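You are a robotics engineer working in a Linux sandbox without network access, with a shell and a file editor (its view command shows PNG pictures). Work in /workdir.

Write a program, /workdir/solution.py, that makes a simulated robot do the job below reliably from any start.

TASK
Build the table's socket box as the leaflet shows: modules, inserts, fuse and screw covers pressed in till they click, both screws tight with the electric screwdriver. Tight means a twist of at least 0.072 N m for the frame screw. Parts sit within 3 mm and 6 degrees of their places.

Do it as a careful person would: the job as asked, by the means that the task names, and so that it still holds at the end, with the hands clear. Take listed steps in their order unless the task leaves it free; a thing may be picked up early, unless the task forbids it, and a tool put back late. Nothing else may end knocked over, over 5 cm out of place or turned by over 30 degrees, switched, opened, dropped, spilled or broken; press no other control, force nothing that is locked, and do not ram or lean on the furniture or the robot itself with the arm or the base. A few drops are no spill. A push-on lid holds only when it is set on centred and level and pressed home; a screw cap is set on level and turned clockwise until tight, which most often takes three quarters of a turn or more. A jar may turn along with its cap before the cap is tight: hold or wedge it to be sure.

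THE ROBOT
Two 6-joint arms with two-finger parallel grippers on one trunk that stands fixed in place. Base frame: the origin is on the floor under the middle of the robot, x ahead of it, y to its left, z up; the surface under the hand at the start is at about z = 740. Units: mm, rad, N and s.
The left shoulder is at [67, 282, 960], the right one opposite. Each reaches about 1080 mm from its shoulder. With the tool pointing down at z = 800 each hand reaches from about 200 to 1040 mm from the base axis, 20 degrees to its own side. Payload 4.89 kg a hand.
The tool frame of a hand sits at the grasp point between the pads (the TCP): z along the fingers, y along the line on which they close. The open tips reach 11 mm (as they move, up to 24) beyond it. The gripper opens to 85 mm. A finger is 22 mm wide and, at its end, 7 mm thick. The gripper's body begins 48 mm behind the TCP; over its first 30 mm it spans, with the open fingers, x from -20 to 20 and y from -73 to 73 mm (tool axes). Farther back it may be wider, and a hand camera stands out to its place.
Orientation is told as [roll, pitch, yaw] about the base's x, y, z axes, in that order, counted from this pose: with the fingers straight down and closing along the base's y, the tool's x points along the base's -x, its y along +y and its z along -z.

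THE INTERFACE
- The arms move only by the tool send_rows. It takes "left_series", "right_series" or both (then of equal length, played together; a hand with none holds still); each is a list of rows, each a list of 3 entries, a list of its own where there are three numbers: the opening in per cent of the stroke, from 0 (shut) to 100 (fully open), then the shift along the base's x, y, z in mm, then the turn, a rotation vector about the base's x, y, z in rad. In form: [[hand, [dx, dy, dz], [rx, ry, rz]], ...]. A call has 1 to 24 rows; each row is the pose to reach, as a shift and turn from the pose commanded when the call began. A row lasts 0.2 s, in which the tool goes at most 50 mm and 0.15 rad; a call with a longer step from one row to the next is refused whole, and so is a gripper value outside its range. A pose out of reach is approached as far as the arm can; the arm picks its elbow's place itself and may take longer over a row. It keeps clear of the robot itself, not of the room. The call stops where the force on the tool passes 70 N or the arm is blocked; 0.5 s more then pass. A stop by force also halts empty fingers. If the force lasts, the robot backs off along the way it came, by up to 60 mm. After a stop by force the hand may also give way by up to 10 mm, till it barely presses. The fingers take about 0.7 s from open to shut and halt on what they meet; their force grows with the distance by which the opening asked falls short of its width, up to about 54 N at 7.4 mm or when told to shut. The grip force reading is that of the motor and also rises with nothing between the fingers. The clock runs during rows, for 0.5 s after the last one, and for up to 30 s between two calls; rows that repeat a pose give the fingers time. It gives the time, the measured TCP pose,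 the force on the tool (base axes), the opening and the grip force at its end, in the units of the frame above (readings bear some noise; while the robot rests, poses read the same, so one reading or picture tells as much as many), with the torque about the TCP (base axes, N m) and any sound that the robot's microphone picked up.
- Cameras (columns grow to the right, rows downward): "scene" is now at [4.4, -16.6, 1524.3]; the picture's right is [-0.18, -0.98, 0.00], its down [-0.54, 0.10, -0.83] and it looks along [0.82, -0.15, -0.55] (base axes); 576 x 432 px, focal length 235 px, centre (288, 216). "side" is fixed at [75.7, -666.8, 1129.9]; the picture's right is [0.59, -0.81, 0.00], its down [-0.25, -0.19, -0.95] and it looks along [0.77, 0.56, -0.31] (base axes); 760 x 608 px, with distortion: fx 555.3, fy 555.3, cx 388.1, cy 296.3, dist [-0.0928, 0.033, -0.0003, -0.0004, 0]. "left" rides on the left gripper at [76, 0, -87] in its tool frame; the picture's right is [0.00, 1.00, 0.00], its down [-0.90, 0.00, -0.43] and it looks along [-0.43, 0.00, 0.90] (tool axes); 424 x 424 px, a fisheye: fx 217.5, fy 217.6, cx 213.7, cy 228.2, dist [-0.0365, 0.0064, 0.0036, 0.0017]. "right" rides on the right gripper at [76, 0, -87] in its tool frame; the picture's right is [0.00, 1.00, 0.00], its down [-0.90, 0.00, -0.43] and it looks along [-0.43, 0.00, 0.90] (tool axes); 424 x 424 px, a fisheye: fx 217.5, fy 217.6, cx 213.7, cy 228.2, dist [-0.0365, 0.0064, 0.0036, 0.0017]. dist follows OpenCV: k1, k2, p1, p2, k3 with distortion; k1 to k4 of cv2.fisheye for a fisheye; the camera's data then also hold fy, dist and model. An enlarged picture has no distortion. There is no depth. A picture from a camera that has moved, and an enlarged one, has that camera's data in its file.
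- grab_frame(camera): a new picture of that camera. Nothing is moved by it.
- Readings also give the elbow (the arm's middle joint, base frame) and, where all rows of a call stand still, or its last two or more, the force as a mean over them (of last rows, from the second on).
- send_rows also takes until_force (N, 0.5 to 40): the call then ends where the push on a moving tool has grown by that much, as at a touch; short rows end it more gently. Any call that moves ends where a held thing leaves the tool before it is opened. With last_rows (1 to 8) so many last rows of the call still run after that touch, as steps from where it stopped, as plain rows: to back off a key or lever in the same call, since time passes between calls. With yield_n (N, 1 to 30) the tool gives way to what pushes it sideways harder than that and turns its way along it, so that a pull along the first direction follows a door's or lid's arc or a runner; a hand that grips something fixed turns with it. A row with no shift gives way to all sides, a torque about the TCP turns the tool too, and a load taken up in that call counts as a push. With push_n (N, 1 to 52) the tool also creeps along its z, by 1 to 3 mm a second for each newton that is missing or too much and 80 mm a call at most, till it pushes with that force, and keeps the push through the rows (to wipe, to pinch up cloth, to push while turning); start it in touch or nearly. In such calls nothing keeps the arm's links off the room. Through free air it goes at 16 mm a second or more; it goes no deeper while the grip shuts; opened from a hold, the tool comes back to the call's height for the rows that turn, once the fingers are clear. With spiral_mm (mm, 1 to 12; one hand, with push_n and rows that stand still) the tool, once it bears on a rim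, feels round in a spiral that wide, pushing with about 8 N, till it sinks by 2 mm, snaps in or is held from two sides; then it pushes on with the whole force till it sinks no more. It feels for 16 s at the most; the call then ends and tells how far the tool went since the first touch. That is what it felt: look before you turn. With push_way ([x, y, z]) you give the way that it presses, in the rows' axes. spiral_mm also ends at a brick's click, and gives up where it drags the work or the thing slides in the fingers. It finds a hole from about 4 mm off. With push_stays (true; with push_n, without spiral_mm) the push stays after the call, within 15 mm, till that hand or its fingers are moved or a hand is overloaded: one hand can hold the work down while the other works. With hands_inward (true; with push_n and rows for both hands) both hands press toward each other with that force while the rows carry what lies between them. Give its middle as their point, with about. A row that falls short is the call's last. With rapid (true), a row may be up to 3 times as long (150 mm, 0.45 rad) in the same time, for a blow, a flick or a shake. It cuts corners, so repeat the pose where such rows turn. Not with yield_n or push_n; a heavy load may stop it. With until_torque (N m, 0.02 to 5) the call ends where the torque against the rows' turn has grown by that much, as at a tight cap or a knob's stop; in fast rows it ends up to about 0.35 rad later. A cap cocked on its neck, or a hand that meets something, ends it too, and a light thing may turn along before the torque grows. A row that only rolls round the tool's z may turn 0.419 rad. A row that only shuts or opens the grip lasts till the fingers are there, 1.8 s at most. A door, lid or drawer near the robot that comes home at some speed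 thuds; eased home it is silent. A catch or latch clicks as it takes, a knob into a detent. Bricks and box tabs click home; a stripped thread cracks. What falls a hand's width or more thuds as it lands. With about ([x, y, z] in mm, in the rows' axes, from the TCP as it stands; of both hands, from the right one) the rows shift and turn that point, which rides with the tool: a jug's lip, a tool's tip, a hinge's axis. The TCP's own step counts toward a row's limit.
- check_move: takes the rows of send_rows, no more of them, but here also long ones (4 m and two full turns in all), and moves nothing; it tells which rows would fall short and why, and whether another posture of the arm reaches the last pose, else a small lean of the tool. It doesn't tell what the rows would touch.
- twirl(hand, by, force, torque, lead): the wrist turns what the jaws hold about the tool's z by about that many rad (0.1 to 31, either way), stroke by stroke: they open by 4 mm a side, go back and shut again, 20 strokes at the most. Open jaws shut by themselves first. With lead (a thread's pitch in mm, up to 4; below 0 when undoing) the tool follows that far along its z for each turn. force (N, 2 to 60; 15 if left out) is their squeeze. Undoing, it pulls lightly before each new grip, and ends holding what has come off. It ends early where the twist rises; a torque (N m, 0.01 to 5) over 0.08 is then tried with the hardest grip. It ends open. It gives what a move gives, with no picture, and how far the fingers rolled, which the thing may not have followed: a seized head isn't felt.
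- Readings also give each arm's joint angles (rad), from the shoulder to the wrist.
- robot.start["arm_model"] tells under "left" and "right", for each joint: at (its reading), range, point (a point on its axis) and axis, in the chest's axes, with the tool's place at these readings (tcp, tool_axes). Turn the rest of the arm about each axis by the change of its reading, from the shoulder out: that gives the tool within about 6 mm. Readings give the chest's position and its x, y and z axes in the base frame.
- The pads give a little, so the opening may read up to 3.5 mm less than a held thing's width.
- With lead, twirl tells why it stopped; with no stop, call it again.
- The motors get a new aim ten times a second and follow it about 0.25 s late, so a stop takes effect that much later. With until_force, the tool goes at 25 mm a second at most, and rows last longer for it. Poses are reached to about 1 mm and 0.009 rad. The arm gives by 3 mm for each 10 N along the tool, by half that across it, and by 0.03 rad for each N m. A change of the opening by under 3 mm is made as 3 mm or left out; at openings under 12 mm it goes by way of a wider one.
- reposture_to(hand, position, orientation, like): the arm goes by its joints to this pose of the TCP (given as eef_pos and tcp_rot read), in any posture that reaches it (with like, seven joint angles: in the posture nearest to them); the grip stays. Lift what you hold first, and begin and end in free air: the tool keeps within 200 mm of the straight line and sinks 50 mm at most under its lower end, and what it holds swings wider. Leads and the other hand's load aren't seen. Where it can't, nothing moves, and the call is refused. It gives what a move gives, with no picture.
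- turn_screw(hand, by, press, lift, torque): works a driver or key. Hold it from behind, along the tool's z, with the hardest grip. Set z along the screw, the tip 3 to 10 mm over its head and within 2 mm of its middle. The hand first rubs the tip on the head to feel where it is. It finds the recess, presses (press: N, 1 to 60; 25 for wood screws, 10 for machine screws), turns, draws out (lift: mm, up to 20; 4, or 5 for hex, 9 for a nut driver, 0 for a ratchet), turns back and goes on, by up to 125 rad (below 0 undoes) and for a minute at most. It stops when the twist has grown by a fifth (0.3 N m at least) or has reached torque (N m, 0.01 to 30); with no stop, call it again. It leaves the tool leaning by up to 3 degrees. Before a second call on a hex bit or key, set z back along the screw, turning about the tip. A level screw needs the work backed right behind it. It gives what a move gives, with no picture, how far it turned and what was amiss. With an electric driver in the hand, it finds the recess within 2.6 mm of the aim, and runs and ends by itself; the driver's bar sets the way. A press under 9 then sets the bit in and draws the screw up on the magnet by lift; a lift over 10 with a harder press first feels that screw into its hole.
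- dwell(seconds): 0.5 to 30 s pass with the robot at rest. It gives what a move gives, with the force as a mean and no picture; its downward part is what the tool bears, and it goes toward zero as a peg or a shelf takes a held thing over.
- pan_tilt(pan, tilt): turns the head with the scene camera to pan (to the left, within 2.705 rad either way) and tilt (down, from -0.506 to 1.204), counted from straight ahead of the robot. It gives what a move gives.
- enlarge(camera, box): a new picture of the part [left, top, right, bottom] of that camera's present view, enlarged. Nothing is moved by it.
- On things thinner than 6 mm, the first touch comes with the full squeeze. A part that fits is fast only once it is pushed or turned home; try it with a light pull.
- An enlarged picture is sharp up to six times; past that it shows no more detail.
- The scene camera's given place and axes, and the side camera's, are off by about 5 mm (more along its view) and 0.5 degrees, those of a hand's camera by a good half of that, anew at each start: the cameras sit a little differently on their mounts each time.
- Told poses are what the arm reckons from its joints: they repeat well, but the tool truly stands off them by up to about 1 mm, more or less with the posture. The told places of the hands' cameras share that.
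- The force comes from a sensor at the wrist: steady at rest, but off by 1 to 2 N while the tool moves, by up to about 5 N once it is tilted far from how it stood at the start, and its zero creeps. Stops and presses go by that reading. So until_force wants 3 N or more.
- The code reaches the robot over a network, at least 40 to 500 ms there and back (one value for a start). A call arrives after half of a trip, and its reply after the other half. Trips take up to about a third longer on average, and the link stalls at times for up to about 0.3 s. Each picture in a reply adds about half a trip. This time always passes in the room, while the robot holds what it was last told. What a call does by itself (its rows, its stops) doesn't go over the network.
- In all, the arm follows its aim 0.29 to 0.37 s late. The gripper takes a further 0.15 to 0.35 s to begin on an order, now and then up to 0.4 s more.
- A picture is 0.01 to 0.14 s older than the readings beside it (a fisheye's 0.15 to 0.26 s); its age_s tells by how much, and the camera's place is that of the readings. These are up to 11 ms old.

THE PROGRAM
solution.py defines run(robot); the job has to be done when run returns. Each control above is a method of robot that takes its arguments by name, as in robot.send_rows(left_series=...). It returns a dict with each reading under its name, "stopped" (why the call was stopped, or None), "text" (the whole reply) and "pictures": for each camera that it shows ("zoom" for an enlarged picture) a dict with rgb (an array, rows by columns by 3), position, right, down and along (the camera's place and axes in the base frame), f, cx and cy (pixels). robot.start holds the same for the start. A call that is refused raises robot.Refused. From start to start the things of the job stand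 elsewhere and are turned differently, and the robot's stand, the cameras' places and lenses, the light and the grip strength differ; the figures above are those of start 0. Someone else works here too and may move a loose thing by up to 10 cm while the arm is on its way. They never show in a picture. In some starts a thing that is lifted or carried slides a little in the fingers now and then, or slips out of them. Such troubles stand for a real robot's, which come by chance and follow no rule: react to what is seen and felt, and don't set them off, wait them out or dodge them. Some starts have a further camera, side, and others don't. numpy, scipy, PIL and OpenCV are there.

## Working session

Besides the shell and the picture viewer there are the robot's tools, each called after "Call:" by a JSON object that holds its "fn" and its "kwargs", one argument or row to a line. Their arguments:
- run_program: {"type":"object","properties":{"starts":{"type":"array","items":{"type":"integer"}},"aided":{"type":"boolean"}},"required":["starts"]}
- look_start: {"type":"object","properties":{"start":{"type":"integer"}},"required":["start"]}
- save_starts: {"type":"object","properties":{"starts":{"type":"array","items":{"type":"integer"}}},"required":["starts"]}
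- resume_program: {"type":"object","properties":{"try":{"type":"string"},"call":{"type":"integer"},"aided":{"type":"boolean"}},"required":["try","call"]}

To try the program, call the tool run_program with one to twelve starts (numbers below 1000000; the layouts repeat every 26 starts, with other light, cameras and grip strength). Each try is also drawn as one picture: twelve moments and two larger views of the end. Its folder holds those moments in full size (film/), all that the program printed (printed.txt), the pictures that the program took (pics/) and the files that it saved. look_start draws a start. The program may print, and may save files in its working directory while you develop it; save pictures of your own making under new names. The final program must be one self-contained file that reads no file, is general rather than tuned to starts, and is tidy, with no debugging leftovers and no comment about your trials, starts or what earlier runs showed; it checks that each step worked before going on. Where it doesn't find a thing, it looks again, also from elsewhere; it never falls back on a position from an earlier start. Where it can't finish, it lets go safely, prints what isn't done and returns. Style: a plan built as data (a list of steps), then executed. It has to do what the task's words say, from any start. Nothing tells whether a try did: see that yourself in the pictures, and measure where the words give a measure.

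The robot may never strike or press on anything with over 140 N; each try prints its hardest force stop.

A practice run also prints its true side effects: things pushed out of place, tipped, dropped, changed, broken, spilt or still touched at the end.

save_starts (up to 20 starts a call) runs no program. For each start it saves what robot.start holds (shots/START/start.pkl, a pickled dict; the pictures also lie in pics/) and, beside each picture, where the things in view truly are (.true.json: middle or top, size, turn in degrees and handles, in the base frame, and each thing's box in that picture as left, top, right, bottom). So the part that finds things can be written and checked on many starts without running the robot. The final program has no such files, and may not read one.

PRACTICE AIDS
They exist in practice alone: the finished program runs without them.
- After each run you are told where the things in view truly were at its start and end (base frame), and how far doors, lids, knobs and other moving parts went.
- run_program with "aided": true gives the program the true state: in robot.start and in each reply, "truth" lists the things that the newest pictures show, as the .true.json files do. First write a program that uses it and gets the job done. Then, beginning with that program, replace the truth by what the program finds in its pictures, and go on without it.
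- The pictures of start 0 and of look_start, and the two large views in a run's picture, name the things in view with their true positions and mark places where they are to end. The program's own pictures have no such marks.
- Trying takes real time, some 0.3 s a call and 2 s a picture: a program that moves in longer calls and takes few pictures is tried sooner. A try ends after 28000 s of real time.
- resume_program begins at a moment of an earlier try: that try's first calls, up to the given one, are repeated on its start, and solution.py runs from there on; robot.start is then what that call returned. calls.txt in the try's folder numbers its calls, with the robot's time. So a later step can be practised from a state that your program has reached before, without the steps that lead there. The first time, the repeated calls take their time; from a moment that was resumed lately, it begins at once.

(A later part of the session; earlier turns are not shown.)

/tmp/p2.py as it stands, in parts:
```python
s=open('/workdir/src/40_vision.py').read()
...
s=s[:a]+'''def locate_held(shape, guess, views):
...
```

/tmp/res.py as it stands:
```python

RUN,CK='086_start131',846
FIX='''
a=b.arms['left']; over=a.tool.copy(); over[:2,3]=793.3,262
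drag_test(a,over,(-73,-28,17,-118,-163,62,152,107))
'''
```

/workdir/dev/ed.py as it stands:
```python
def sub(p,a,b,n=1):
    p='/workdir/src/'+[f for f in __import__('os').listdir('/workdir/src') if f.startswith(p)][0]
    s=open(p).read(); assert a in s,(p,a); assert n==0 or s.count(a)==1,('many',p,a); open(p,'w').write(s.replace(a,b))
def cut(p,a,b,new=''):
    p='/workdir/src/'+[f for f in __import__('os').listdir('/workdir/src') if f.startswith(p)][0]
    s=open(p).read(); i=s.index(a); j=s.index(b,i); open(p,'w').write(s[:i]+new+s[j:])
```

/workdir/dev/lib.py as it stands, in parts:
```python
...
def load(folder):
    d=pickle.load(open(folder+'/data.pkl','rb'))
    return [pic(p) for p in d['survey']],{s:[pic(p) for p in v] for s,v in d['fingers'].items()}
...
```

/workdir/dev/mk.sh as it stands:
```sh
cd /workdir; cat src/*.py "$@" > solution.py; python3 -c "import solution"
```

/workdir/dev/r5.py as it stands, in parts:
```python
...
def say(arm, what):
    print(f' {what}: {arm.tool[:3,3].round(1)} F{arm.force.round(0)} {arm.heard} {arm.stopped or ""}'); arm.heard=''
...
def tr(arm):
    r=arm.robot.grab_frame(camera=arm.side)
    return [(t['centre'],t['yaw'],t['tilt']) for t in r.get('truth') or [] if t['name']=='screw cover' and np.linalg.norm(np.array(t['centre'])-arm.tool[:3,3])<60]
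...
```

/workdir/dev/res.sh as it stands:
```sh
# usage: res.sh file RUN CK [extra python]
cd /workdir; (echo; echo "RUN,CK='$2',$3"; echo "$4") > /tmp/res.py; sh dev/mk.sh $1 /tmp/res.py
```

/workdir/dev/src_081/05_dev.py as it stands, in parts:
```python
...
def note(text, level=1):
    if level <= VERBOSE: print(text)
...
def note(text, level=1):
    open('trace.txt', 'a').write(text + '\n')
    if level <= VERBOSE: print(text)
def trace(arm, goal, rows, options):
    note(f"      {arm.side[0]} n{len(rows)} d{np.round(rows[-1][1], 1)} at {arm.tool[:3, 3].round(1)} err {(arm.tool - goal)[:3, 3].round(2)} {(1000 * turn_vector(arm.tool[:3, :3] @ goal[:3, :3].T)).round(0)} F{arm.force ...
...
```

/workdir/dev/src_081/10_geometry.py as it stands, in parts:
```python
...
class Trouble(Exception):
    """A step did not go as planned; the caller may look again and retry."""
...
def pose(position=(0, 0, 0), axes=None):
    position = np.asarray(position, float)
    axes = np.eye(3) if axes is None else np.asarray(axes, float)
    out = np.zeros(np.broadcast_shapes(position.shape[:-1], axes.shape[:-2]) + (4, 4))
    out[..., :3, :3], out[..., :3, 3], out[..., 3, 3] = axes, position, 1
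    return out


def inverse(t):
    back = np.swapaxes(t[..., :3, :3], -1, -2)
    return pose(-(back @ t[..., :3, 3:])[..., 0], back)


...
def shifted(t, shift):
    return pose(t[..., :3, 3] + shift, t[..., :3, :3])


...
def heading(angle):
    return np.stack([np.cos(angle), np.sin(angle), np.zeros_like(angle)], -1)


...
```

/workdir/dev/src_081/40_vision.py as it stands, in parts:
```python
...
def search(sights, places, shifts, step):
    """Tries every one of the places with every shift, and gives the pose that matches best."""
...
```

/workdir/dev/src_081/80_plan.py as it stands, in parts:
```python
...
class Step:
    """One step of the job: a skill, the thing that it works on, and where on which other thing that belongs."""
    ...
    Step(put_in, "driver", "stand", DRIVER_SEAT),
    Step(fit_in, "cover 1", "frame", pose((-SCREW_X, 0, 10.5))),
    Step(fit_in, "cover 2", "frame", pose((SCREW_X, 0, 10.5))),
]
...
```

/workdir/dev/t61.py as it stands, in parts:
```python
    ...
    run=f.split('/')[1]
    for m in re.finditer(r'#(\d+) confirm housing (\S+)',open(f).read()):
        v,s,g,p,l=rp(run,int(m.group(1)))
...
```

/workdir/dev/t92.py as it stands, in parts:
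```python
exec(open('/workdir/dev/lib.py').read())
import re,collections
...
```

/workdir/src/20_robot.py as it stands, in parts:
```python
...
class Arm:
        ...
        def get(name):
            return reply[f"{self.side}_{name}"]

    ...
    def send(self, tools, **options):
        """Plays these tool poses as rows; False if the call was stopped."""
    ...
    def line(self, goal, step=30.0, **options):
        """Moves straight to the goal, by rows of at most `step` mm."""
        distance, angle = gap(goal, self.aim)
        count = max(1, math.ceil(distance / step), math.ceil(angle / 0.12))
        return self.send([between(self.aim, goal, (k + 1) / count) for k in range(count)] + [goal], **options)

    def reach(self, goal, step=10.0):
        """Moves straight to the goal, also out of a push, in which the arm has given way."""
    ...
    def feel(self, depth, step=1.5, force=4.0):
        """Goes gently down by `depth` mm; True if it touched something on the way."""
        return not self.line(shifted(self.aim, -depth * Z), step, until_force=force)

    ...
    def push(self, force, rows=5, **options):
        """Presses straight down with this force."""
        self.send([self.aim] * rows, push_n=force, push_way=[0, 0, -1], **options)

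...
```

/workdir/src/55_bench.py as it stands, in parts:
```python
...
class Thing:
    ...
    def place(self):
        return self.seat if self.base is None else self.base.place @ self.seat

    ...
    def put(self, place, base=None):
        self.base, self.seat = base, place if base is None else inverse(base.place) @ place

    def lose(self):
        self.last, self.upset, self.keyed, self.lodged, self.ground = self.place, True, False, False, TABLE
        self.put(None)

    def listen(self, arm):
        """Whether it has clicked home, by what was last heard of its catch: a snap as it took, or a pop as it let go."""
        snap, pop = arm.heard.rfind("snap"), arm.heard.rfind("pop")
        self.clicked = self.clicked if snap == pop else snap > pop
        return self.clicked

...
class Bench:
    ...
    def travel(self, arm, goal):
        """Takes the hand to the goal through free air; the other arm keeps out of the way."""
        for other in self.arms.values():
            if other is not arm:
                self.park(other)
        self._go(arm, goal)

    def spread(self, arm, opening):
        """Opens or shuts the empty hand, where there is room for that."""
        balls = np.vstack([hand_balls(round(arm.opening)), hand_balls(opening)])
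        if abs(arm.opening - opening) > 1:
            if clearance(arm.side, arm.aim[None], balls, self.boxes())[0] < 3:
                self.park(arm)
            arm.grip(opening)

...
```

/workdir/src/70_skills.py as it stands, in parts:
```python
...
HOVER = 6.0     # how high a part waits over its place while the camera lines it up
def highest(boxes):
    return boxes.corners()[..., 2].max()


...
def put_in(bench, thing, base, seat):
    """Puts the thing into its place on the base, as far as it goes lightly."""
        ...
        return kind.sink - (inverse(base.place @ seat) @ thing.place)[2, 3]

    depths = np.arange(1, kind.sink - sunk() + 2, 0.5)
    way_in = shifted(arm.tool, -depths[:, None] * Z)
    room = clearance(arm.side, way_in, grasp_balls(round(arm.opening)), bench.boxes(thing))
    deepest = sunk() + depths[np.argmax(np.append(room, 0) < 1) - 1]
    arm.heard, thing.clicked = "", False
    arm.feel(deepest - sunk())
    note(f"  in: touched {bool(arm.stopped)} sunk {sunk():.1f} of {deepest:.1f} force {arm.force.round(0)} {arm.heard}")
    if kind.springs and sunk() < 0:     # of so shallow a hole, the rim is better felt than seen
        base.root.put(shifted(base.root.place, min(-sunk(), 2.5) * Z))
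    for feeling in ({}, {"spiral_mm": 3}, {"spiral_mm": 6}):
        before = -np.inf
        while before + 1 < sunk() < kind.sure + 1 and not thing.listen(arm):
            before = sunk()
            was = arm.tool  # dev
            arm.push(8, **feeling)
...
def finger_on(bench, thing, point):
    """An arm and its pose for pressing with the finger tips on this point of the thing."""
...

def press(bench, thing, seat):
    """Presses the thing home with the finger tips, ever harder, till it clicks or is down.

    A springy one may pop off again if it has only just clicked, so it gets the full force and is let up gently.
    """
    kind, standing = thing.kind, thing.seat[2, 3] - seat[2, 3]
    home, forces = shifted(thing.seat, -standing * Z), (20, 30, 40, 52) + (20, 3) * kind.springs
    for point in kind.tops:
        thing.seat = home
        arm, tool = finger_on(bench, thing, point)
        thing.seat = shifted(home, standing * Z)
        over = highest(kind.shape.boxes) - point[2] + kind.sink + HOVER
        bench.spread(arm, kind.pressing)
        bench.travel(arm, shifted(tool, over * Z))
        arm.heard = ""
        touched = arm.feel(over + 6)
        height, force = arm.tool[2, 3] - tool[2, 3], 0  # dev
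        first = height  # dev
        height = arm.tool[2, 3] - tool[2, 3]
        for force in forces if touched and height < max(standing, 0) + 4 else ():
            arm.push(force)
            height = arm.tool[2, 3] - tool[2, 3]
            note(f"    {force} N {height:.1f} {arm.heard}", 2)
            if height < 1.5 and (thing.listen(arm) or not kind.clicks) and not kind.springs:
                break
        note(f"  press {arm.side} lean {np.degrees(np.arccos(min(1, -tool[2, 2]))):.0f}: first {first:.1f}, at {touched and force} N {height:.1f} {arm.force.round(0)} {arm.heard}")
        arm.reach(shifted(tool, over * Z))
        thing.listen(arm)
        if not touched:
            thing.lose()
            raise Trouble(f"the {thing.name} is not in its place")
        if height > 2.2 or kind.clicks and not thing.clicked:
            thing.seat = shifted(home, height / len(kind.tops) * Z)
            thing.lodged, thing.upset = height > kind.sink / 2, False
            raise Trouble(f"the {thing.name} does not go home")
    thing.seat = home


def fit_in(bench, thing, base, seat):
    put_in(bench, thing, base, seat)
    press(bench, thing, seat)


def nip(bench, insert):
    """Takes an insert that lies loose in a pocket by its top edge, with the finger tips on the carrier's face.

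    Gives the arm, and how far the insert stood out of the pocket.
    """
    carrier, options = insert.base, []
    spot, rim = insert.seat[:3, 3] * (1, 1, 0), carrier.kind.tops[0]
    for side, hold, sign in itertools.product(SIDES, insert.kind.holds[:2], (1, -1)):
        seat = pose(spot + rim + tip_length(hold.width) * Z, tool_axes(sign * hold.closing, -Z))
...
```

View /workdir/pics/m.png

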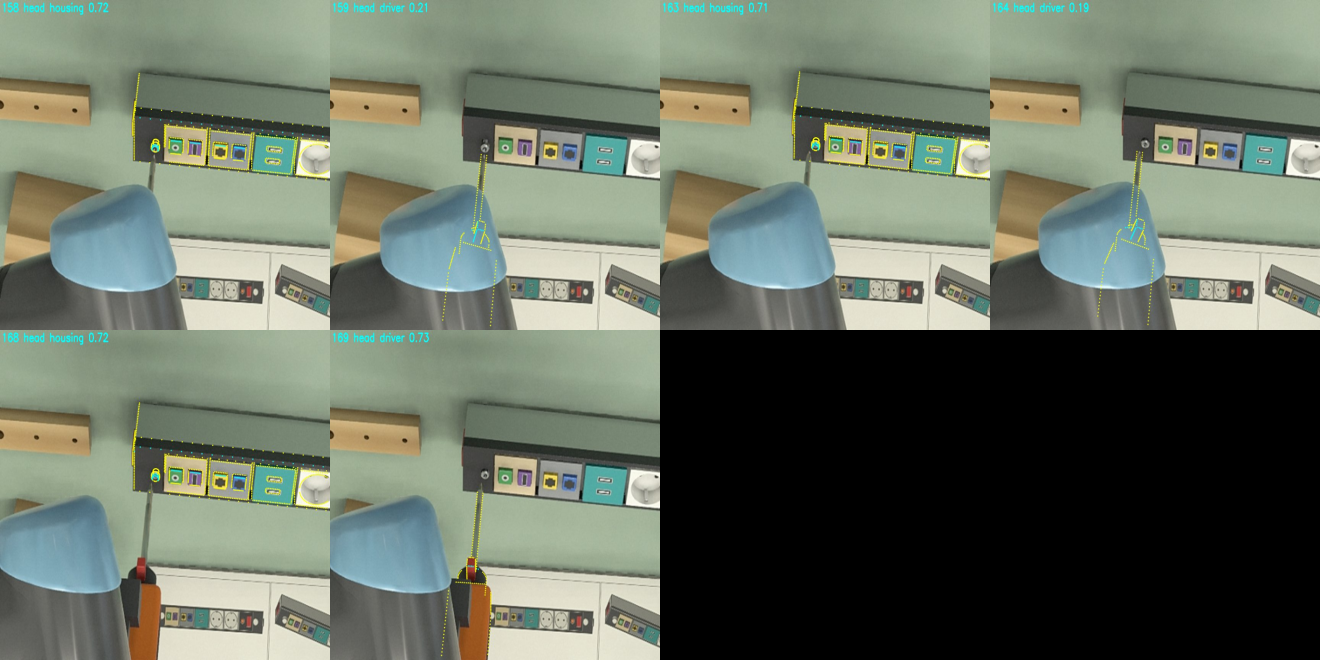

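```bash
cd /workdir; cat > /tmp/e.py <<'E'
exec(open('/workdir/dev/ed.py').read())
cut('70','def press(bench, thing, seat):','def fit_in(bench','''def press(bench, thing, seat):
    """Presses the thing home with the finger tips, ever harder, till it clicks or is down."""
    kind, standing = thing.kind, thing.seat[2, 3] - seat[2, 3]
    home = shifted(thing.seat, -standing * Z)
    for point in kind.tops:
        thing.seat = home
        arm, tool = finger_on(bench, thing, point)
        thing.seat = shifted(home, standing * Z)
        over = highest(kind.shape.boxes) - point[2] + kind.sink + HOVER
        bench.spread(arm, kind.pressing)
        bench.travel(arm, shifted(tool, over * Z))
        arm.heard = ""
        touched = arm.feel(over + 6)
        height, force = arm.tool[2, 3] - tool[2, 3], 0  # dev
        first = height  # dev
        height = arm.tool[2, 3] - tool[2, 3]
        for force in (20, 30, 40, 52) if touched and height < max(standing, 0) + 4 else ():
            arm.push(force)
            height = arm.tool[2, 3] - tool[2, 3]
            note(f"    {force} N {height:.1f} {arm.heard}", 2)
            if height < 1.5 and (thing.listen(arm) or not kind.clicks):
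                break
        note(f"  press {arm.side} lean {np.degrees(np.arccos(min(1, -tool[2, 2]))):.0f}: first {first:.1f}, at {touched and force} N {height:.1f} {arm.force.round(0)} {arm.heard}")
        arm.reach(shifted(tool, over * Z))
        thing.listen(arm)
        if not touched:
            thing.lose()
            raise Trouble(f"the {thing.name} is not in its place")
        if height > 2.2 or kind.clicks and not thing.clicked:
            thing.seat = shifted(home, height / len(kind.tops) * Z)
            thing.lodged, thing.upset = height > kind.sink / 2, False
            raise Trouble(f"the {thing.name} does not go home")
    thing.seat = home


''')
sub('70','''def nip(bench, insert):''','''def fit_cover(bench, cover, base, seat):
    """Puts a cover on, and presses it till it has clicked and a further press shows that it stays so.

    One that is a little off centre pops up again, so it is slid another way before each new press.
    """
    put_in(bench, cover, base, seat)
    cover.seat = pose(seat[:3, 3], cover.seat[:3, :3])
    arm, tool = finger_on(bench, cover, cover.kind.tops[0])
    above = shifted(tool, (cover.kind.sink + HOVER) * Z)
    bench.spread(arm, 0)
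    bench.travel(arm, above)
    for way in heading(2.4 * np.arange(14)):
        arm.heard, slide = "", 5 * way * (not cover.clicked)
        arm.reach(shifted(above, -slide / 2))
        if not arm.feel(cover.kind.sink + 2 * HOVER):
            cover.lose()
            raise Trouble(f"the {cover.name} is not in its place")
        first = arm.tool[2, 3] - tool[2, 3]  # dev
        if arm.tool[2, 3] > tool[2, 3] + cover.kind.sink + 2:
            break
        arm.line(shifted(arm.aim, slide), 1, push_n=6, push_way=[0, 0, -1])
        for force in (25, 52, 20, 3):       # up to the full force, and gently off again
            arm.push(force)
        note(f"  cover {arm.side} slide {slide[:2].round(0)} first {first:.1f} then {arm.tool[2, 3] - tool[2, 3]:.1f} {arm.heard}")
        arm.reach(above)
        was_clicked = cover.clicked
        if cover.listen(arm) and was_clicked and "pop" not in arm.heard and "snap" not in arm.heard:
            return
    cover.lodged = True
    raise Trouble(f"the {cover.name} does not stay on")


def nip(bench, insert):''')
sub('70','''        was_clicked = cover.clicked
        if cover.listen(arm) and was_clicked and "pop" not in arm.heard and "snap" not in arm.heard:
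''','''        if cover.listen(arm) and "snap" not in arm.heard:
''')
sub('80','Step(fit_in, "cover 1"','Step(fit_cover, "cover 1"')
sub('80','Step(fit_in, "cover 2"','Step(fit_cover, "cover 2"')
E
python3 /tmp/e.py; sed -n '/^def locate_held/,/^def locate_in/p' src/40*; sh dev/res.sh dev/r5.py 086_start131 846 "FIX='''
c=b['cover 2']; st=PLAN[21]
c.base=b['frame']; c.seat=st.seat.copy(); c.clicked=False
b['housing'].put(shifted(b['housing'].place,(np.array([794.5,262,0])-c.place[:3,3])*(1,1,0)))
st.perform(b); print(c.clicked); tru(b,b.arms['left'])
'''"
```

```text
def locate_held(shape, guess, views):
    """Finds a shape between the fingers, where it may have slid or swung; gives its pose and support.

    The pictures tell little along their line of sight, so slides across it, down and out of the hand are tried first.
    """
    def merit(found):
        place, support = found
        return (support + 0.6 * colour_share(sights, place) + 0.25 * np.mean(views[-1].tells(shape, place) or 0.7)
                - 0.035 * np.linalg.norm((place - guess)[:3, 3] * (1, 1, 0.6)) - 0.5 * gap(place, guess)[1])

    sights, picture = [(view, shape) for view in views], views[-1].picture
    closing, sight, slack = picture.tool[:3, 1], picture.place[:3, 2], max(1, gap(picture.tool, guess)[0] / 40)
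    snug = firmness(closing, 0.1, 0.001, 0.1, 0.001) / slack ** 2
    fits = [fit(sights, guess, snug)]
    if fits[0][1] < 0.78 or gap(fits[0][0], guess)[0] > 1:
        for way, least, most in ((unit(np.cross(closing, sight)), -7, 7), (-Z, 1, 12), (picture.tool[:3, 2], 1, 12)):
            fits.append(fit(sights, search(sights, [guess], np.arange(least, most, 0.3)[:, None] * way, 0.3), snug))
    if max(support for _, support in fits) < 0.7:
        swung, _ = locate(shape, guess, views, 9, min(0.35, 25 / shape.size), closing, 0.1, 0.001)
        fits.append(fit(sights, shifted(swung, (guess - swung)[:3, 3] @ sight * sight * (shape.size < 40)), snug))
    return max(fits, key=merit)


def locate_in(pictures, others, shape, guess, swing):
```

Call:
{"fn": "resume_program", "kwargs": {
  "try": "runs/086_start131",
  "call": 886,
  "aided": true
}}

```text
start 131: the program crashed; ended at 1990 s after 113 calls; force stops 0; side effects: none; picture: runs/094_start131/film.png
truly, at the start (base frame, mm): socket box housing middle [838.0, 114.0, 760.0], turned -73.0 degrees; power inlet middle [759.0, -202.0, 753.0], turned 50.0 degrees; cable grommet middle [769.0, -131.0, 753.0], turned 24.0 degrees; trim frame middle [709.0, 85.0, 745.0], turned -90.0 degrees; switch module middle [763.0, 510.0, 763.0], turned 108.0 degrees; mains module middle [659.0, 315.0, 762.0], turned 109.0 degrees; mains module middle [671.0, 445.0, 762.0], turned -25.0 degrees; charger module middle [996.0, 367.0, 762.0], turned -53.0 degrees; grey jack carrier middle [862.0, 379.0, 762.0], turned -30.0 degrees; beige jack carrier middle [767.0, 409.0, 762.0], turned 137.0 degrees; blue network insert middle [973.0, 6.0, 747.0], turned 124.0 degrees; yellow network insert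 middle [749.0, -269.0, 747.0], turned -126.0 degrees; purple video insert middle [723.0, -143.0, 747.0], turned -74.0 degrees; green audio insert middle [647.0, 62.0, 747.0], turned 107.0 degrees; fuse carrier middle [806.0, -379.0, 746.0], turned 56.0 degrees; frame screw middle [849.0, -93.0, 744.0], turned -140.0 degrees
truly, at the end (base frame, mm): socket box housing middle [839.0, 114.0, 760.0], turned -73.0 degrees; power inlet middle [789.0, 279.0, 767.0], turned 107.0 degrees; trim frame middle [840.0, 113.0, 785.0], turned -73.0 degrees; switch module middle [803.0, 231.0, 772.0], turned -73.0 degrees; mains module middle [832.0, 137.0, 770.0], turned 107.0 degrees; mains module middle [818.0, 184.0, 770.0], turned -73.0 degrees; charger module middle [846.0, 90.0, 770.0], turned -73.0 degrees; grey jack carrier middle [861.0, 43.0, 770.0], turned -73.0 degrees; beige jack carrier middle [875.0, -3.0, 770.0], turned -73.0 degrees; purple video insert middle [872.0, 7.0, 782.0], turned -72.0 degrees; green audio insert middle [878.0, -14.0, 782.0], turned -74.0 degrees; fuse carrier middle [807.0, 220.0, 785.0], turned -148.0 degrees; screw cover middle [794.0, 262.0, 798.0], turned 141.0 degrees; screw cover middle [885.0, -35.0, 796.0], turned -68.0 degrees; leaflet middle [1135.0, 60.0, 873.0], turned -92.0 degrees
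  cover left slide [5. 0.] first 1.7 then 1.0 heard: snap
  cover left slide [-4.  3.] first 1.6 then 1.6 heard: snapheard: pop
  cover left slide [ 0. -5.] first 1.5 then 1.5 heard: snapheard: pop
  cover left slide [3. 4.] first 1.6 then 1.3 heard: snapheard: pop
  cover left slide [-5. -1.] first 1.5 then 1.4 heard: snapheard: pop
  cover left slide [ 4. -3.] first 1.6 then 1.5 heard: snapheard: pop
  cover left slide [-1.  5.] first 1.7 then 0.9 heard: snap
  cover left slide [-2. -4.] first 1.5 then 1.6 heard: snapheard: pop
  cover left slide [5. 2.] first 1.7 then 1.4 heard: snapheard: pop
  cover left slide [-5.  2.] first 1.8 then 1.4 heard: snapheard: pop
  cover left slide [ 2. -5.] first 1.7 then 1.6 heard: snapheard: pop
  cover left slide [1. 5.] first 1.4 then 1.6 heard: snapheard: pop
  cover left slide [-4. -3.] first 1.7 then 1.1 heard: snap
  cover left slide [ 5. -1.] first 1.7 then 1.2 heard: snap
Traceback (most recent call last):
  File "solution.py", line 2733, in run
    exec(FIX)
    ~~~~^^^^^
  File "<string>", line 5, in <module>
  File "solution.py", line 2653, in perform
    self.skill(bench, bench[self.thing], *([bench[self.base], self.seat] if self.base else []))
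    ~~~~~~~~~~^^^^^^^^^^^^^^^^^^^^^^^^^^^^^^^^^^^^^^^^^^^^^^^^^^^^^^^^^^^^^^^^^^^^^^^^^^^^^^^^^
  File "solution.py", line 2479, in fit_cover
    raise Trouble(f"the {cover.name} does not stay on")
<run_path>.Trouble: the cover 2 does not stay on
```

```bash
cd /workdir; cat > /tmp/t.py <<'E'
exec(open('/workdir/dev/lib.py').read())
import re
for n in (130,135):
    d=pickle.load(open(f'/workdir/runs/086_start131/d{n}.pkl','rb')); t=d['picture']['tool']
    print(n, np.degrees(np.arctan2(t[1,1],t[0,1])))
for f in sorted(glob.glob('/workdir/runs/08[06]_start*/trace.txt')):
    L=open(f).read().split('\n'); cur=None
    try: i0=[i for i,l in enumerate(L) if re.match(r'ck \d+ 20 ',l)][0]
    except: continue
    out=[]
    for l in L[i0:]:
        m=re.search(r'#(\d+) confirm housing',l)
        if m: cur=int(m.group(1))
        if l.startswith('ck'): out.append('||')
        if 'in: touched' in l:
            d=pickle.load(open(f.replace('trace.txt',f'd{cur:03d}.pkl'),'rb')); t=d['picture']['tool']; h=d['place']
            rel=(np.degrees(np.arctan2(t[1,1],t[0,1])-np.arctan2(h[1,0],h[0,0])))%90
            end=(inverse(h)@t)[0,3]
            out.append(f"[yaw {rel:.0f} end {end:.0f}]")
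        if "'heard: pop" in l: out.append('pop')
    print(f.split('/')[-2],' '.join(out))
E
python3 /tmp/t.py
```

```text
130 1.5485893283213858
135 46.684707698912554
080_start100 || [yaw 0 end 157] || [yaw 75 end -160] ||
080_start101 || [yaw 90 end 159] || [yaw 61 end -150] ||
080_start102 || [yaw 0 end 158] || [yaw 60 end -149] ||
080_start103 || [yaw 75 end -150] || [yaw 90 end 158] ||
080_start104 || [yaw 89 end 159] pop || [yaw 90 end -156] ||
080_start105 || [yaw 75 end 153] || [yaw 14 end -151] ||
080_start106 || [yaw 90 end 159] || [yaw 90 end -155] ||
080_start107 || [yaw 90 end -159] pop || [yaw 0 end 158] ||
080_start108 || [yaw 90 end 154] || [yaw 75 end -156] pop ||
080_start109 || [yaw 90 end 159] || [yaw 75 end -156] ||
080_start98 || [yaw 90 end -158] pop pop || [yaw 75 end 155] ||
080_start99 || [yaw 90 end 159] || [yaw 61 end -161] ||
086_start122 || [yaw 15 end -155] || [yaw 90 end 158] ||
086_start123 || [yaw 90 end 158] pop pop pop pop pop [yaw 90 end 158] || [yaw 60 end -160] ||
086_start124 || [yaw 89 end -158] || [yaw 75 end 156] ||
086_start125 || [yaw 0 end 158] || [yaw 60 end -159] ||
086_start126 || [yaw 89 end 158] || [yaw 75 end -161] ||
086_start127 || [yaw 89 end 158] pop || [yaw 60 end -150] ||
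086_start128 || [yaw 90 end 158] || [yaw 75 end -143] ||
086_start129 || [yaw 75 end -150] || [yaw 90 end 157] pop ||
086_start130 || [yaw 0 end 159] || [yaw 90 end -155] ||
086_start131 || [yaw 74 end 154] pop pop || [yaw 30 end -159] pop pop pop pop [yaw 90 end -158] ||
086_start133 || [yaw 89 end -157] || [yaw 90 end 156] pop pop pop pop ||
```

```bash
cd /workdir; cat >> dev/r5.py <<'E'
def rub_test(a, over, load, degs, r=3):
    a.reach(over); a.feel(14); a.push(30); say(a,'snap'); a.push(load); say(a,'eased')
    for d in degs:
        w=heading(math.radians(d)); g=a.aim
        a.send([shifted(g,k*r*w) for k in (0.5,1,1,0.5,0,-0.5,-1,-1,-0.5,0)],push_n=load,push_way=[0,0,-1]); say(a,d)
    print(tr(a)); a.push(30); say(a,30); a.push(3); say(a,3); a.reach(over); say(a,'up'); print(tr(a))
E
sh dev/res.sh dev/r5.py 086_start131 846 "FIX='''
a=b.arms['left']; over=a.tool.copy(); over[:2,3]=794,262
rub_test(a,over,8,(30,90,150,0,60,120))
'''"
```

```text
(no output)
```

Call:
{"fn": "resume_program", "kwargs": {
  "try": "runs/086_start131",
  "call": 886,
  "aided": true
}}

```text
start 131: the program ran to its end; ended at 1825 s after 15 calls; force stops 0; side effects: none; picture: runs/095_start131/film.png
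truly, at the start (base frame, mm): socket box housing middle [838.0, 114.0, 760.0], turned -73.0 degrees; power inlet middle [759.0, -202.0, 753.0], turned 50.0 degrees; cable grommet middle [769.0, -131.0, 753.0], turned 24.0 degrees; trim frame middle [709.0, 85.0, 745.0], turned -90.0 degrees; switch module middle [763.0, 510.0, 763.0], turned 108.0 degrees; mains module middle [659.0, 315.0, 762.0], turned 109.0 degrees; mains module middle [671.0, 445.0, 762.0], turned -25.0 degrees; charger module middle [996.0, 367.0, 762.0], turned -53.0 degrees; grey jack carrier middle [862.0, 379.0, 762.0], turned -30.0 degrees; beige jack carrier middle [767.0, 409.0, 762.0], turned 137.0 degrees; blue network insert middle [973.0, 6.0, 747.0], turned 124.0 degrees; yellow network insert middle [749.0, -269.0, 747.0], turned -126.0 degrees; purple video insert middle [723.0, -143.0, 747.0], turned -74.0 degrees; green audio insert middle [647.0, 62.0, 747.0], turned 107.0 degrees; fuse carrier middle [806.0, -379.0, 746.0], turned 56.0 degrees; frame screw middle [849.0, -93.0, 744.0], turned -140.0 degrees
truly, at the end (base frame, mm): socket box housing middle [839.0, 114.0, 760.0], turned -73.0 degrees; power inlet middle [788.0, 279.0, 767.0], turned 107.0 degrees; trim frame middle [839.0, 113.0, 785.0], turned -73.0 degrees; switch module middle [803.0, 231.0, 772.0], turned -73.0 degrees; mains module middle [831.0, 137.0, 770.0], turned 107.0 degrees; mains module middle [817.0, 184.0, 770.0], turned -73.0 degrees; charger module middle [846.0, 90.0, 770.0], turned -73.0 degrees; grey jack carrier middle [860.0, 43.0, 770.0], turned -73.0 degrees; beige jack carrier middle [875.0, -3.0, 770.0], turned -73.0 degrees; green audio insert middle [878.0, -13.0, 782.0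], turned -73.0 degrees; fuse carrier middle [806.0, 220.0, 785.0], turned -148.0 degrees; screw cover middle [794.0, 261.0, 797.0], turned 141.0 degrees; screw cover middle [885.0, -35.0, 796.0], turned -68.0 degrees; leaflet middle [1135.0, 60.0, 873.0], turned -92.0 degrees
 snap: [794.4 261.4 826. ] F[-7. -1. 29.] heard: snap 
 eased: [794.5 261.5 826.4] F[-1. -2.  8.]  
 30: [793.5 261.3 825.9] F[-4.  0. 10.]  
 90: [794.8 260.8 826.4] F[-0. -0.  8.] heard: pop 
 150: [795.5 261.  825.7] F[ 2. -1.  7.] heard: snap 
 0: [793.6 261.5 825.8] F[-4.  0.  9.]  
 60: [793.9 261.  825.6] F[-0. -1.  8.]  
 120: [795.  260.6 825.4] F[ 1. -2. 10.] heard: pop 
[([793.0, 262.0, 796.0], 141.0, 0)]
 30: [795.3 260.3 825. ] F[-4. -2. 31.] heard: snap 
 3: [794.5 261.3 825.6] F[1. 0. 2.]  
 up: [793.3 262.3 833. ] F[0. 1. 1.]  
[([794.0, 261.0, 797.0], 141.0, 0)]
```

```bash
cd /workdir; cat > /tmp/e.py <<'E'
exec(open('/workdir/dev/ed.py').read())
cut('70','def fit_cover(bench, cover, base, seat):','def nip(bench','''def rub(arm, angle):
    """Presses hard, and then rubs lightly to and fro in several directions, beginning with this one."""
    for force in (25, 45, 8):
        arm.push(force)
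    for way in heading(angle + np.array([0, 2, 1, 3]) * math.pi / 4):
        strokes = [shifted(arm.aim, 1.5 * k * way) for k in (1, 2, 2, 1, 0, -1, -2, -2, -1, 0)]
        arm.send(strokes, push_n=8, push_way=[0, 0, -1])


def fit_cover(bench, cover, base, seat):
    """Puts a cover on, and presses it till it has clicked and a further press shows that it stays so.

    One that is a little off centre pops up again, unless it is rubbed into place.
    """
    put_in(bench, cover, base, seat)
    cover.seat = pose(seat[:3, 3], cover.seat[:3, :3])
    arm, tool = finger_on(bench, cover, cover.kind.tops[0])
    above = shifted(tool, (cover.kind.sink + HOVER) * Z)
    bench.spread(arm, 0)
    bench.travel(arm, above)
    for attempt in range(8):
        arm.heard = ""
        if not arm.feel(cover.kind.sink + 2 * HOVER):
            cover.lose()
            raise Trouble(f"the {cover.name} is not in its place")
        first = arm.tool[2, 3] - tool[2, 3]  # dev
        if arm.tool[2, 3] > tool[2, 3] + cover.kind.sink + 2:
            break
        if attempt and not cover.clicked:
            rub(arm, attempt)
        for force in (25, 52, 20, 3):       # up to the full force, and gently off again
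            arm.push(force)
        then = arm.tool[2, 3] - tool[2, 3]  # dev
        arm.reach(above)
        note(f"  cover {arm.side} first {first:.1f} then {then:.1f} {arm.heard.replace('heard:', '')}")
        if cover.listen(arm) and "snap" not in arm.heard:
            return
    cover.lodged = True
    raise Trouble(f"the {cover.name} does not stay on")


''')
E
python3 /tmp/e.py; sh dev/res.sh dev/r5.py 086_start131 846 "FIX='''
c=b['cover 2']; st=PLAN[21]
c.base=b['frame']; c.seat=st.seat.copy(); c.clicked=False
b['housing'].put(shifted(b['housing'].place,(np.array([795.5,262,0])-c.place[:3,3])*(1,1,0)))
st.perform(b); print(c.clicked); tru(b,b.arms['left'])
'''"
```

```text
(no output)
```

Call:
{"fn": "resume_program", "kwargs": {
  "try": "runs/086_start131",
  "call": 886,
  "aided": true
}}

```text
start 131: the program ran to its end; ended at 1858 s after 33 calls; force stops 0; side effects: none; picture: runs/096_start131/film.png
truly, at the start (base frame, mm): socket box housing middle [838.0, 114.0, 760.0], turned -73.0 degrees; power inlet middle [759.0, -202.0, 753.0], turned 50.0 degrees; cable grommet middle [769.0, -131.0, 753.0], turned 24.0 degrees; trim frame middle [709.0, 85.0, 745.0], turned -90.0 degrees; switch module middle [763.0, 510.0, 763.0], turned 108.0 degrees; mains module middle [659.0, 315.0, 762.0], turned 109.0 degrees; mains module middle [671.0, 445.0, 762.0], turned -25.0 degrees; charger module middle [996.0, 367.0, 762.0], turned -53.0 degrees; grey jack carrier middle [862.0, 379.0, 762.0], turned -30.0 degrees; beige jack carrier middle [767.0, 409.0, 762.0], turned 137.0 degrees; blue network insert middle [973.0, 6.0, 747.0], turned 124.0 degrees; yellow network insert middle [749.0, -269.0, 747.0], turned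 -126.0 degrees; purple video insert middle [723.0, -143.0, 747.0], turned -74.0 degrees; green audio insert middle [647.0, 62.0, 747.0], turned 107.0 degrees; fuse carrier middle [806.0, -379.0, 746.0], turned 56.0 degrees; frame screw middle [849.0, -93.0, 744.0], turned -140.0 degrees
truly, at the end (base frame, mm): socket box housing middle [839.0, 114.0, 760.0], turned -73.0 degrees; power inlet middle [788.0, 279.0, 767.0], turned 107.0 degrees; trim frame middle [839.0, 113.0, 785.0], turned -73.0 degrees; switch module middle [803.0, 231.0, 772.0], turned -73.0 degrees; mains module middle [832.0, 137.0, 770.0], turned 107.0 degrees; mains module middle [817.0, 184.0, 770.0], turned -73.0 degrees; charger module middle [846.0, 90.0, 770.0], turned -73.0 degrees; grey jack carrier middle [860.0, 43.0, 770.0], turned -73.0 degrees; beige jack carrier middle [875.0, -3.0, 770.0], turned -73.0 degrees; screw cover middle [794.0, 262.0, 796.0], turned 140.0 degrees; leaflet middle [1135.0, 60.0, 873.0], turned -92.0 degrees
  cover left first 1.7 then 1.1  snap pop
  cover left first 1.5 then 0.7  snap pop snap
  cover left first 0.7 then 0.2  pop snap
  cover left first 0.3 then 0.5 
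True
   TRUE left [{'name': 'screw cover', 'centre': [794.0, 262.0, 796.0], 'size': [16.0, 16.0, 11.0], 'yaw': 140.0, 'tilt': 0, 'foot_top_z': [791.0, 802.0]}]
```

```bash
cd /workdir; sh dev/res.sh dev/r5.py 086_start131 846 "FIX='''
c=b['cover 2']; st=PLAN[21]; a=b.arms['left']; over=a.tool.copy(); over[:2,3]=793.3,262
drag_test(a,over,(-28,))
c.base=b['frame']; c.seat=st.seat.copy(); c.clicked=False
b['housing'].put(shifted(b['housing'].place,(np.array([792,259.5,0])-c.place[:3,3])*(1,1,0)))
st.perform(b); print(c.clicked); tru(b,b.arms['left'])
b.park(a); a.heard=''; a.robot.dwell(seconds=20); print(a.robot.last['text'][-200:])
'''"
```

```text
(no output)
```

Call:
{"fn": "resume_program", "kwargs": {
  "try": "runs/086_start131",
  "call": 886,
  "aided": true
}}

```text
start 131: the program ran to its end; ended at 1883 s after 38 calls; force stops 0; side effects: none; picture: runs/097_start131/film.png
truly, at the start (base frame, mm): socket box housing middle [838.0, 114.0, 760.0], turned -73.0 degrees; power inlet middle [759.0, -202.0, 753.0], turned 50.0 degrees; cable grommet middle [769.0, -131.0, 753.0], turned 24.0 degrees; trim frame middle [709.0, 85.0, 745.0], turned -90.0 degrees; switch module middle [763.0, 510.0, 763.0], turned 108.0 degrees; mains module middle [659.0, 315.0, 762.0], turned 109.0 degrees; mains module middle [671.0, 445.0, 762.0], turned -25.0 degrees; charger module middle [996.0, 367.0, 762.0], turned -53.0 degrees; grey jack carrier middle [862.0, 379.0, 762.0], turned -30.0 degrees; beige jack carrier middle [767.0, 409.0, 762.0], turned 137.0 degrees; blue network insert middle [973.0, 6.0, 747.0], turned 124.0 degrees; yellow network insert middle [749.0, -269.0, 747.0], turned -126.0 degrees; purple video insert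 middle [723.0, -143.0, 747.0], turned -74.0 degrees; green audio insert middle [647.0, 62.0, 747.0], turned 107.0 degrees; fuse carrier middle [806.0, -379.0, 746.0], turned 56.0 degrees; frame screw middle [849.0, -93.0, 744.0], turned -140.0 degrees
truly, at the end (base frame, mm): socket box housing middle [839.0, 114.0, 760.0], turned -73.0 degrees; power inlet middle [788.0, 279.0, 767.0], turned 107.0 degrees; trim frame middle [839.0, 113.0, 785.0], turned -73.0 degrees; switch module middle [803.0, 231.0, 772.0], turned -73.0 degrees; mains module middle [832.0, 137.0, 770.0], turned 107.0 degrees; mains module middle [817.0, 184.0, 770.0], turned -73.0 degrees; charger module middle [846.0, 90.0, 770.0], turned -73.0 degrees; grey jack carrier middle [860.0, 43.0, 770.0], turned -73.0 degrees; beige jack carrier middle [875.0, -3.0, 770.0], turned -73.0 degrees; screw cover middle [794.0, 262.0, 796.0], turned 141.0 degrees
-28 [795.4 261.  826.3] [-2.  2.  6.] [([794.0, 261.0, 798.0], 143.0, 1)] | 826.0 [([794.0, 261.0, 797.0], 143.0, 3)] 826.5  snap pop
  cover left first 1.7 then 1.5  snap pop
  cover left first 1.8 then 0.6  snap pop snap pop snap
  cover left first 0.3 then -0.0 
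True
   TRUE left [{'name': 'screw cover', 'centre': [794.0, 262.0, 796.0], 'size': [16.0, 16.0, 11.0], 'yaw': 141.0, 'tilt': 0, 'foot_top_z': [791.0, 802.0]}]
.0, 2.026, 1.775, 1.569, -0.421]
right_elbow: [-33.1, -370.9, 1372.0]
chest position: [-0.1, -0.1, 960.0]
chest axes: [[1.0, 0.0, 0.0], [0.0, 1.0, 0.0], [0.0, 0.0, 1.0]]
head pan, tilt: [0.105, 0.777]
```

```bash
cd /workdir; sed -n 652,661p runs/086_start132/calls.txt; cat >> dev/r5.py <<'E'
def dshot(run,n):
    import pickle
    return pickle.load(open(f'/workdir/runs/{run}/d{n:03d}.pkl','rb'))
def trn(arm,name,p,r=70):
    q=arm.robot.last.get('truth') or []
    return [(t['centre'],t['yaw'],t['tilt']) for t in q if t['name']==name and np.linalg.norm(np.array(t['centre'])-p)<r]
def set132(b):
    a=b.arms['right']; s=b['screw 1']; d=dshot('086_start132',114)
    s.base=a; s.seat=inverse(d['picture']['tool'])@d['place']; a.held=s; a.asked_opening=0
    b['housing'].put(dshot('086_start132',115)['place'])
    return a,s
E
sh dev/res.sh dev/r5.py 086_start132 622 "FIX='''
a,s=set132(b); sh=s.kind.shape; p=s.place[:3,3]
def look(what):
    pics=[a.photo(p-5*Z,32)]; print(what,a.tool[:3,3].round(1),a.force,trn(a,'frame screw',p),'est',s.place[:3,3].round(1)); return pics
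look('before')
a.feel(10.5)
pics=look('down')
try: see_held(b,a,pics); print('tilt',np.degrees(np.arccos(s.place[2,2])))
except Trouble as t: print(t)
a.held=None; s.put(s.place); a.grip(a.opening+8); look('open')
a.rise(24); look('up')
'''"
```

```text
652 1329.0 s send_rows
653 1330.2 s send_rows
654 1330.3 s enlarge
655 1332.1 s send_rows
656 1332.2 s enlarge
657 1334.7 s send_rows
658 1336.9 s send_rows
659 1338.8 s send_rows
660 1340.2 s send_rows
661 1342.3 s send_rows
```

Call:
{"fn": "resume_program", "kwargs": {
  "try": "runs/086_start132",
  "call": 657,
  "aided": true
}}

```text
start 132: the program crashed; ended at 1335 s after 0 calls; force stops 0; side effects: tbox screw1 is still touched; picture: runs/098_start132/film.png
truly, at the start (base frame, mm): socket box housing middle [809.0, -59.0, 760.0], turned -87.0 degrees; power inlet middle [946.0, -172.0, 753.0], turned 34.0 degrees; cable grommet middle [816.0, -545.0, 753.0], turned 95.0 degrees; trim frame middle [710.0, -100.0, 745.0], turned -90.0 degrees; switch module middle [726.0, 185.0, 763.0], turned -118.0 degrees; mains module middle [962.0, 56.0, 762.0], turned -17.0 degrees; mains module middle [793.0, 338.0, 762.0], turned 81.0 degrees; charger module middle [1004.0, 316.0, 762.0], turned -125.0 degrees; grey jack carrier middle [800.0, 234.0, 762.0], turned 92.0 degrees; beige jack carrier middle [952.0, -23.0, 762.0], turned -5.0 degrees; blue network insert middle [658.0, -595.0, 747.0], turned -86.0 degrees; yellow network insert middle [652.0, -146.0, 747.0], turned 46.0 degrees; purple video insert middle [653.0, -259.0, 747.0], turned 77.0 degrees; green audio insert middle [707.0, -419.0, 747.0], turned 54.0 degrees; fuse carrier middle [805.0, -494.0, 746.0], turned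 -163.0 degrees; frame screw middle [645.0, -45.0, 744.0], turned 137.0 degrees
truly, at the end (base frame, mm): socket box housing middle [809.0, -59.0, 760.0], turned -87.0 degrees; power inlet middle [799.0, 114.0, 767.0], turned 93.0 degrees; cable grommet middle [819.0, -232.0, 767.0], turned -86.0 degrees; trim frame middle [809.0, -60.0, 785.0], turned -87.0 degrees; switch module middle [802.0, 63.0, 771.0], turned -87.0 degrees; mains module middle [808.0, -35.0, 770.0], turned -87.0 degrees; mains module middle [805.0, 14.0, 770.0], turned -87.0 degrees; charger module middle [810.0, -84.0, 770.0], turned 93.0 degrees; grey jack carrier middle [813.0, -133.0, 770.0], turned -87.0 degrees; beige jack carrier middle [816.0, -182.0, 770.0], turned -87.0 degrees; blue network insert middle [813.0, -122.0, 782.0], turned -85.0 degrees; yellow network insert middle [814.0, -143.0, 782.0], turned -86.0 degrees; purple video insert middle [815.0, -171.0, 782.0], turned -85.0 degrees; green audio insert middle [817.0, -192.0, 782.0], turned -88.0 degrees; fuse carrier middle [803.0, 52.0, 784.0], turned -128.0 degrees; frame screw middle [816.0, -214.0, 807.0], turned -127.0 degrees
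Traceback (most recent call last):
  File "solution.py", line 2743, in run
    exec(FIX)
    ~~~~^^^^^
  File "<string>", line 5, in <module>
  File "<string>", line 4, in look
NameError: name 'a' is not defined
```

```bash
cd /workdir; sed -i 's/    exec(FIX)/    exec(FIX, dict(globals(), b=b))/' dev/r5.py; sed -i 's/^    exec(FIX)$/    exec(FIX, dict(globals(), b=b))/' solution.py; grep -n "exec(FIX" solution.py
```

```text
2743:    exec(FIX, dict(globals(), b=b))
```

Call:
{"fn": "resume_program", "kwargs": {
  "try": "runs/086_start132",
  "call": 657,
  "aided": true
}}

```text
start 132: the program ran to its end; ended at 1341 s after 7 calls; force stops 0; side effects: none; picture: runs/099_start132/film.png
truly, at the start (base frame, mm): socket box housing middle [809.0, -59.0, 760.0], turned -87.0 degrees; power inlet middle [946.0, -172.0, 753.0], turned 34.0 degrees; cable grommet middle [816.0, -545.0, 753.0], turned 95.0 degrees; trim frame middle [710.0, -100.0, 745.0], turned -90.0 degrees; switch module middle [726.0, 185.0, 763.0], turned -118.0 degrees; mains module middle [962.0, 56.0, 762.0], turned -17.0 degrees; mains module middle [793.0, 338.0, 762.0], turned 81.0 degrees; charger module middle [1004.0, 316.0, 762.0], turned -125.0 degrees; grey jack carrier middle [800.0, 234.0, 762.0], turned 92.0 degrees; beige jack carrier middle [952.0, -23.0, 762.0], turned -5.0 degrees; blue network insert middle [658.0, -595.0, 747.0], turned -86.0 degrees; yellow network insert middle [652.0, -146.0, 747.0], turned 46.0 degrees; purple video insert middle [653.0, -259.0, 747.0], turned 77.0 degrees; green audio insert middle [707.0, -419.0, 747.0], turned 54.0 degrees; fuse carrier middle [805.0, -494.0, 746.0], turned -163.0 degrees; frame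 screw middle [645.0, -45.0, 744.0], turned 137.0 degrees
truly, at the end (base frame, mm): socket box housing middle [809.0, -59.0, 760.0], turned -87.0 degrees; power inlet middle [799.0, 114.0, 767.0], turned 93.0 degrees; cable grommet middle [819.0, -232.0, 767.0], turned -86.0 degrees; trim frame middle [809.0, -59.0, 785.0], turned -87.0 degrees; switch module middle [802.0, 63.0, 771.0], turned -87.0 degrees; mains module middle [808.0, -35.0, 770.0], turned -87.0 degrees; mains module middle [805.0, 14.0, 770.0], turned -87.0 degrees; charger module middle [810.0, -84.0, 770.0], turned 93.0 degrees; grey jack carrier middle [813.0, -133.0, 770.0], turned -87.0 degrees; beige jack carrier middle [816.0, -182.0, 770.0], turned -87.0 degrees; blue network insert middle [813.0, -122.0, 782.0], turned -85.0 degrees; yellow network insert middle [814.0, -143.0, 782.0], turned -86.0 degrees; purple video insert middle [815.0, -171.0, 782.0], turned -85.0 degrees; green audio insert middle [817.0, -192.0, 782.0], turned -88.0 degrees; fuse carrier middle [803.0, 52.0, 784.0], turned -128.0 degrees; frame screw middle [818.0, -214.0, 789.0], turned -120.0 degrees
before [ 801.6 -224.5  828.9] [-1.4 -0.8  1.1] [([816.0, -214.0, 807.0], -127.0, 1)] est [ 816.4 -215.   806. ]
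down [ 801.8 -224.5  818.2] [-1.1 -1.4  1.6] [([816.0, -215.0, 796.0], -127.0, 1)] est [ 816.6 -215.1  795.3]
tilt 0.13516267471434934
open [ 801.8 -224.5  818.3] [-1.  -1.5  1.6] [([818.0, -214.0, 789.0], -120.0, 0)] est [ 816.6 -215.1  795.2]
up [ 801.4 -224.6  843.1] [-1.1 -1.3  1. ] [([818.0, -214.0, 789.0], -120.0, 0)] est [ 816.6 -215.1  795.2]
```

```bash
cd /workdir; sh dev/res.sh dev/r5.py 086_start132 622 "FIX='''
a,s=set132(b); sh=s.kind.shape; p=s.place[:3,3]; top=a.aim.copy()
def look(what):
    pics=[a.photo(p-5*Z,32)]; print(what,a.tool[:3,3].round(1),a.force,trn(a,'frame screw',p),'est',s.place[:3,3].round(1),bool(a.stopped)); return pics
for off in (-0.5,-1.0,-1.5,-2.2):
    a.reach(shifted(top,off*X)); a.feel(10.5)
    pics=look(f'down {off}')
    try: see_held(b,a,pics); print('tilt',np.degrees(np.arccos(s.place[2,2])))
    except Trouble as t: print(t)
    if trn(a,'frame screw',p)[0][2]>8: break
    a.reach(shifted(top,off*X))
a.held=None; s.put(s.place); a.grip(a.opening+8); look('open')
a.rise(24); look('up')
'''"
```

```text
(no output)
```

Call:
{"fn": "resume_program", "kwargs": {
  "try": "runs/086_start132",
  "call": 657,
  "aided": true
}}

```text
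start 132: the program ran to its end; ended at 1356 s after 20 calls; force stops 0; side effects: none; picture: runs/100_start132/film.png
truly, at the start (base frame, mm): socket box housing middle [809.0, -59.0, 760.0], turned -87.0 degrees; power inlet middle [946.0, -172.0, 753.0], turned 34.0 degrees; cable grommet middle [816.0, -545.0, 753.0], turned 95.0 degrees; trim frame middle [710.0, -100.0, 745.0], turned -90.0 degrees; switch module middle [726.0, 185.0, 763.0], turned -118.0 degrees; mains module middle [962.0, 56.0, 762.0], turned -17.0 degrees; mains module middle [793.0, 338.0, 762.0], turned 81.0 degrees; charger module middle [1004.0, 316.0, 762.0], turned -125.0 degrees; grey jack carrier middle [800.0, 234.0, 762.0], turned 92.0 degrees; beige jack carrier middle [952.0, -23.0, 762.0], turned -5.0 degrees; blue network insert middle [658.0, -595.0, 747.0], turned -86.0 degrees; yellow network insert middle [652.0, -146.0, 747.0], turned 46.0 degrees; purple video insert middle [653.0, -259.0, 747.0], turned 77.0 degrees; green audio insert middle [707.0, -419.0, 747.0], turned 54.0 degrees; fuse carrier middle [805.0, -494.0, 746.0], turned -163.0 degrees; frame screw middle [645.0, -45.0, 744.0], turned 137.0 degrees
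truly, at the end (base frame, mm): socket box housing middle [809.0, -59.0, 760.0], turned -87.0 degrees; power inlet middle [799.0, 114.0, 767.0], turned 93.0 degrees; cable grommet middle [819.0, -232.0, 767.0], turned -86.0 degrees; trim frame middle [809.0, -60.0, 785.0], turned -87.0 degrees; switch module middle [802.0, 63.0, 771.0], turned -87.0 degrees; mains module middle [808.0, -35.0, 770.0], turned -87.0 degrees; mains module middle [805.0, 14.0, 770.0], turned -87.0 degrees; charger module middle [810.0, -84.0, 770.0], turned 93.0 degrees; grey jack carrier middle [813.0, -133.0, 770.0], turned -87.0 degrees; beige jack carrier middle [816.0, -182.0, 770.0], turned -87.0 degrees; blue network insert middle [813.0, -122.0, 782.0], turned -85.0 degrees; yellow network insert middle [814.0, -143.0, 782.0], turned -86.0 degrees; purple video insert middle [815.0, -171.0, 782.0], turned -85.0 degrees; green audio insert middle [817.0, -192.0, 782.0], turned -88.0 degrees; fuse carrier middle [803.0, 52.0, 784.0], turned -128.0 degrees; frame screw middle [824.0, -217.0, 794.0], turned -64.0 degrees
down -0.5 [ 801.6 -224.6  818.2] [-1.6 -0.8  1.3] [([816.0, -215.0, 796.0], -127.0, 1)] est [ 816.4 -215.1  795.3] False
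tilt 0.07581207454322175
down -1.0 [ 800.7 -224.5  822.9] [-1.8 -1.4  2.1] [([815.0, -214.0, 801.0], -127.0, 1)] est [ 815.5 -215.1  799.9] True
tilt 0.1386270864274016
down -1.5 [ 799.7 -224.4  822.8] [-1.6 -0.6  2.1] [([814.0, -214.0, 801.0], -127.0, 1)] est [ 814.5 -215.   799.8] True
tilt 0.14737952624822953
down -2.2 [ 799.6 -224.2  823. ] [-2.3 -1.3  1.7] [([814.0, -214.0, 801.0], -127.0, 1)] est [ 814.3 -214.8  800.1] True
tilt 0.15161134597886727
open [ 799.6 -224.7  828.2] [-1.9 -1.3  1.1] [([824.0, -217.0, 794.0], -64.0, 76)] est [ 814.1 -215.2  806.2] False
up [ 799.4 -224.7  852.9] [-1.3 -0.7  0.7] [([824.0, -217.0, 794.0], -64.0, 76)] est [ 814.1 -215.2  806.2] False
```

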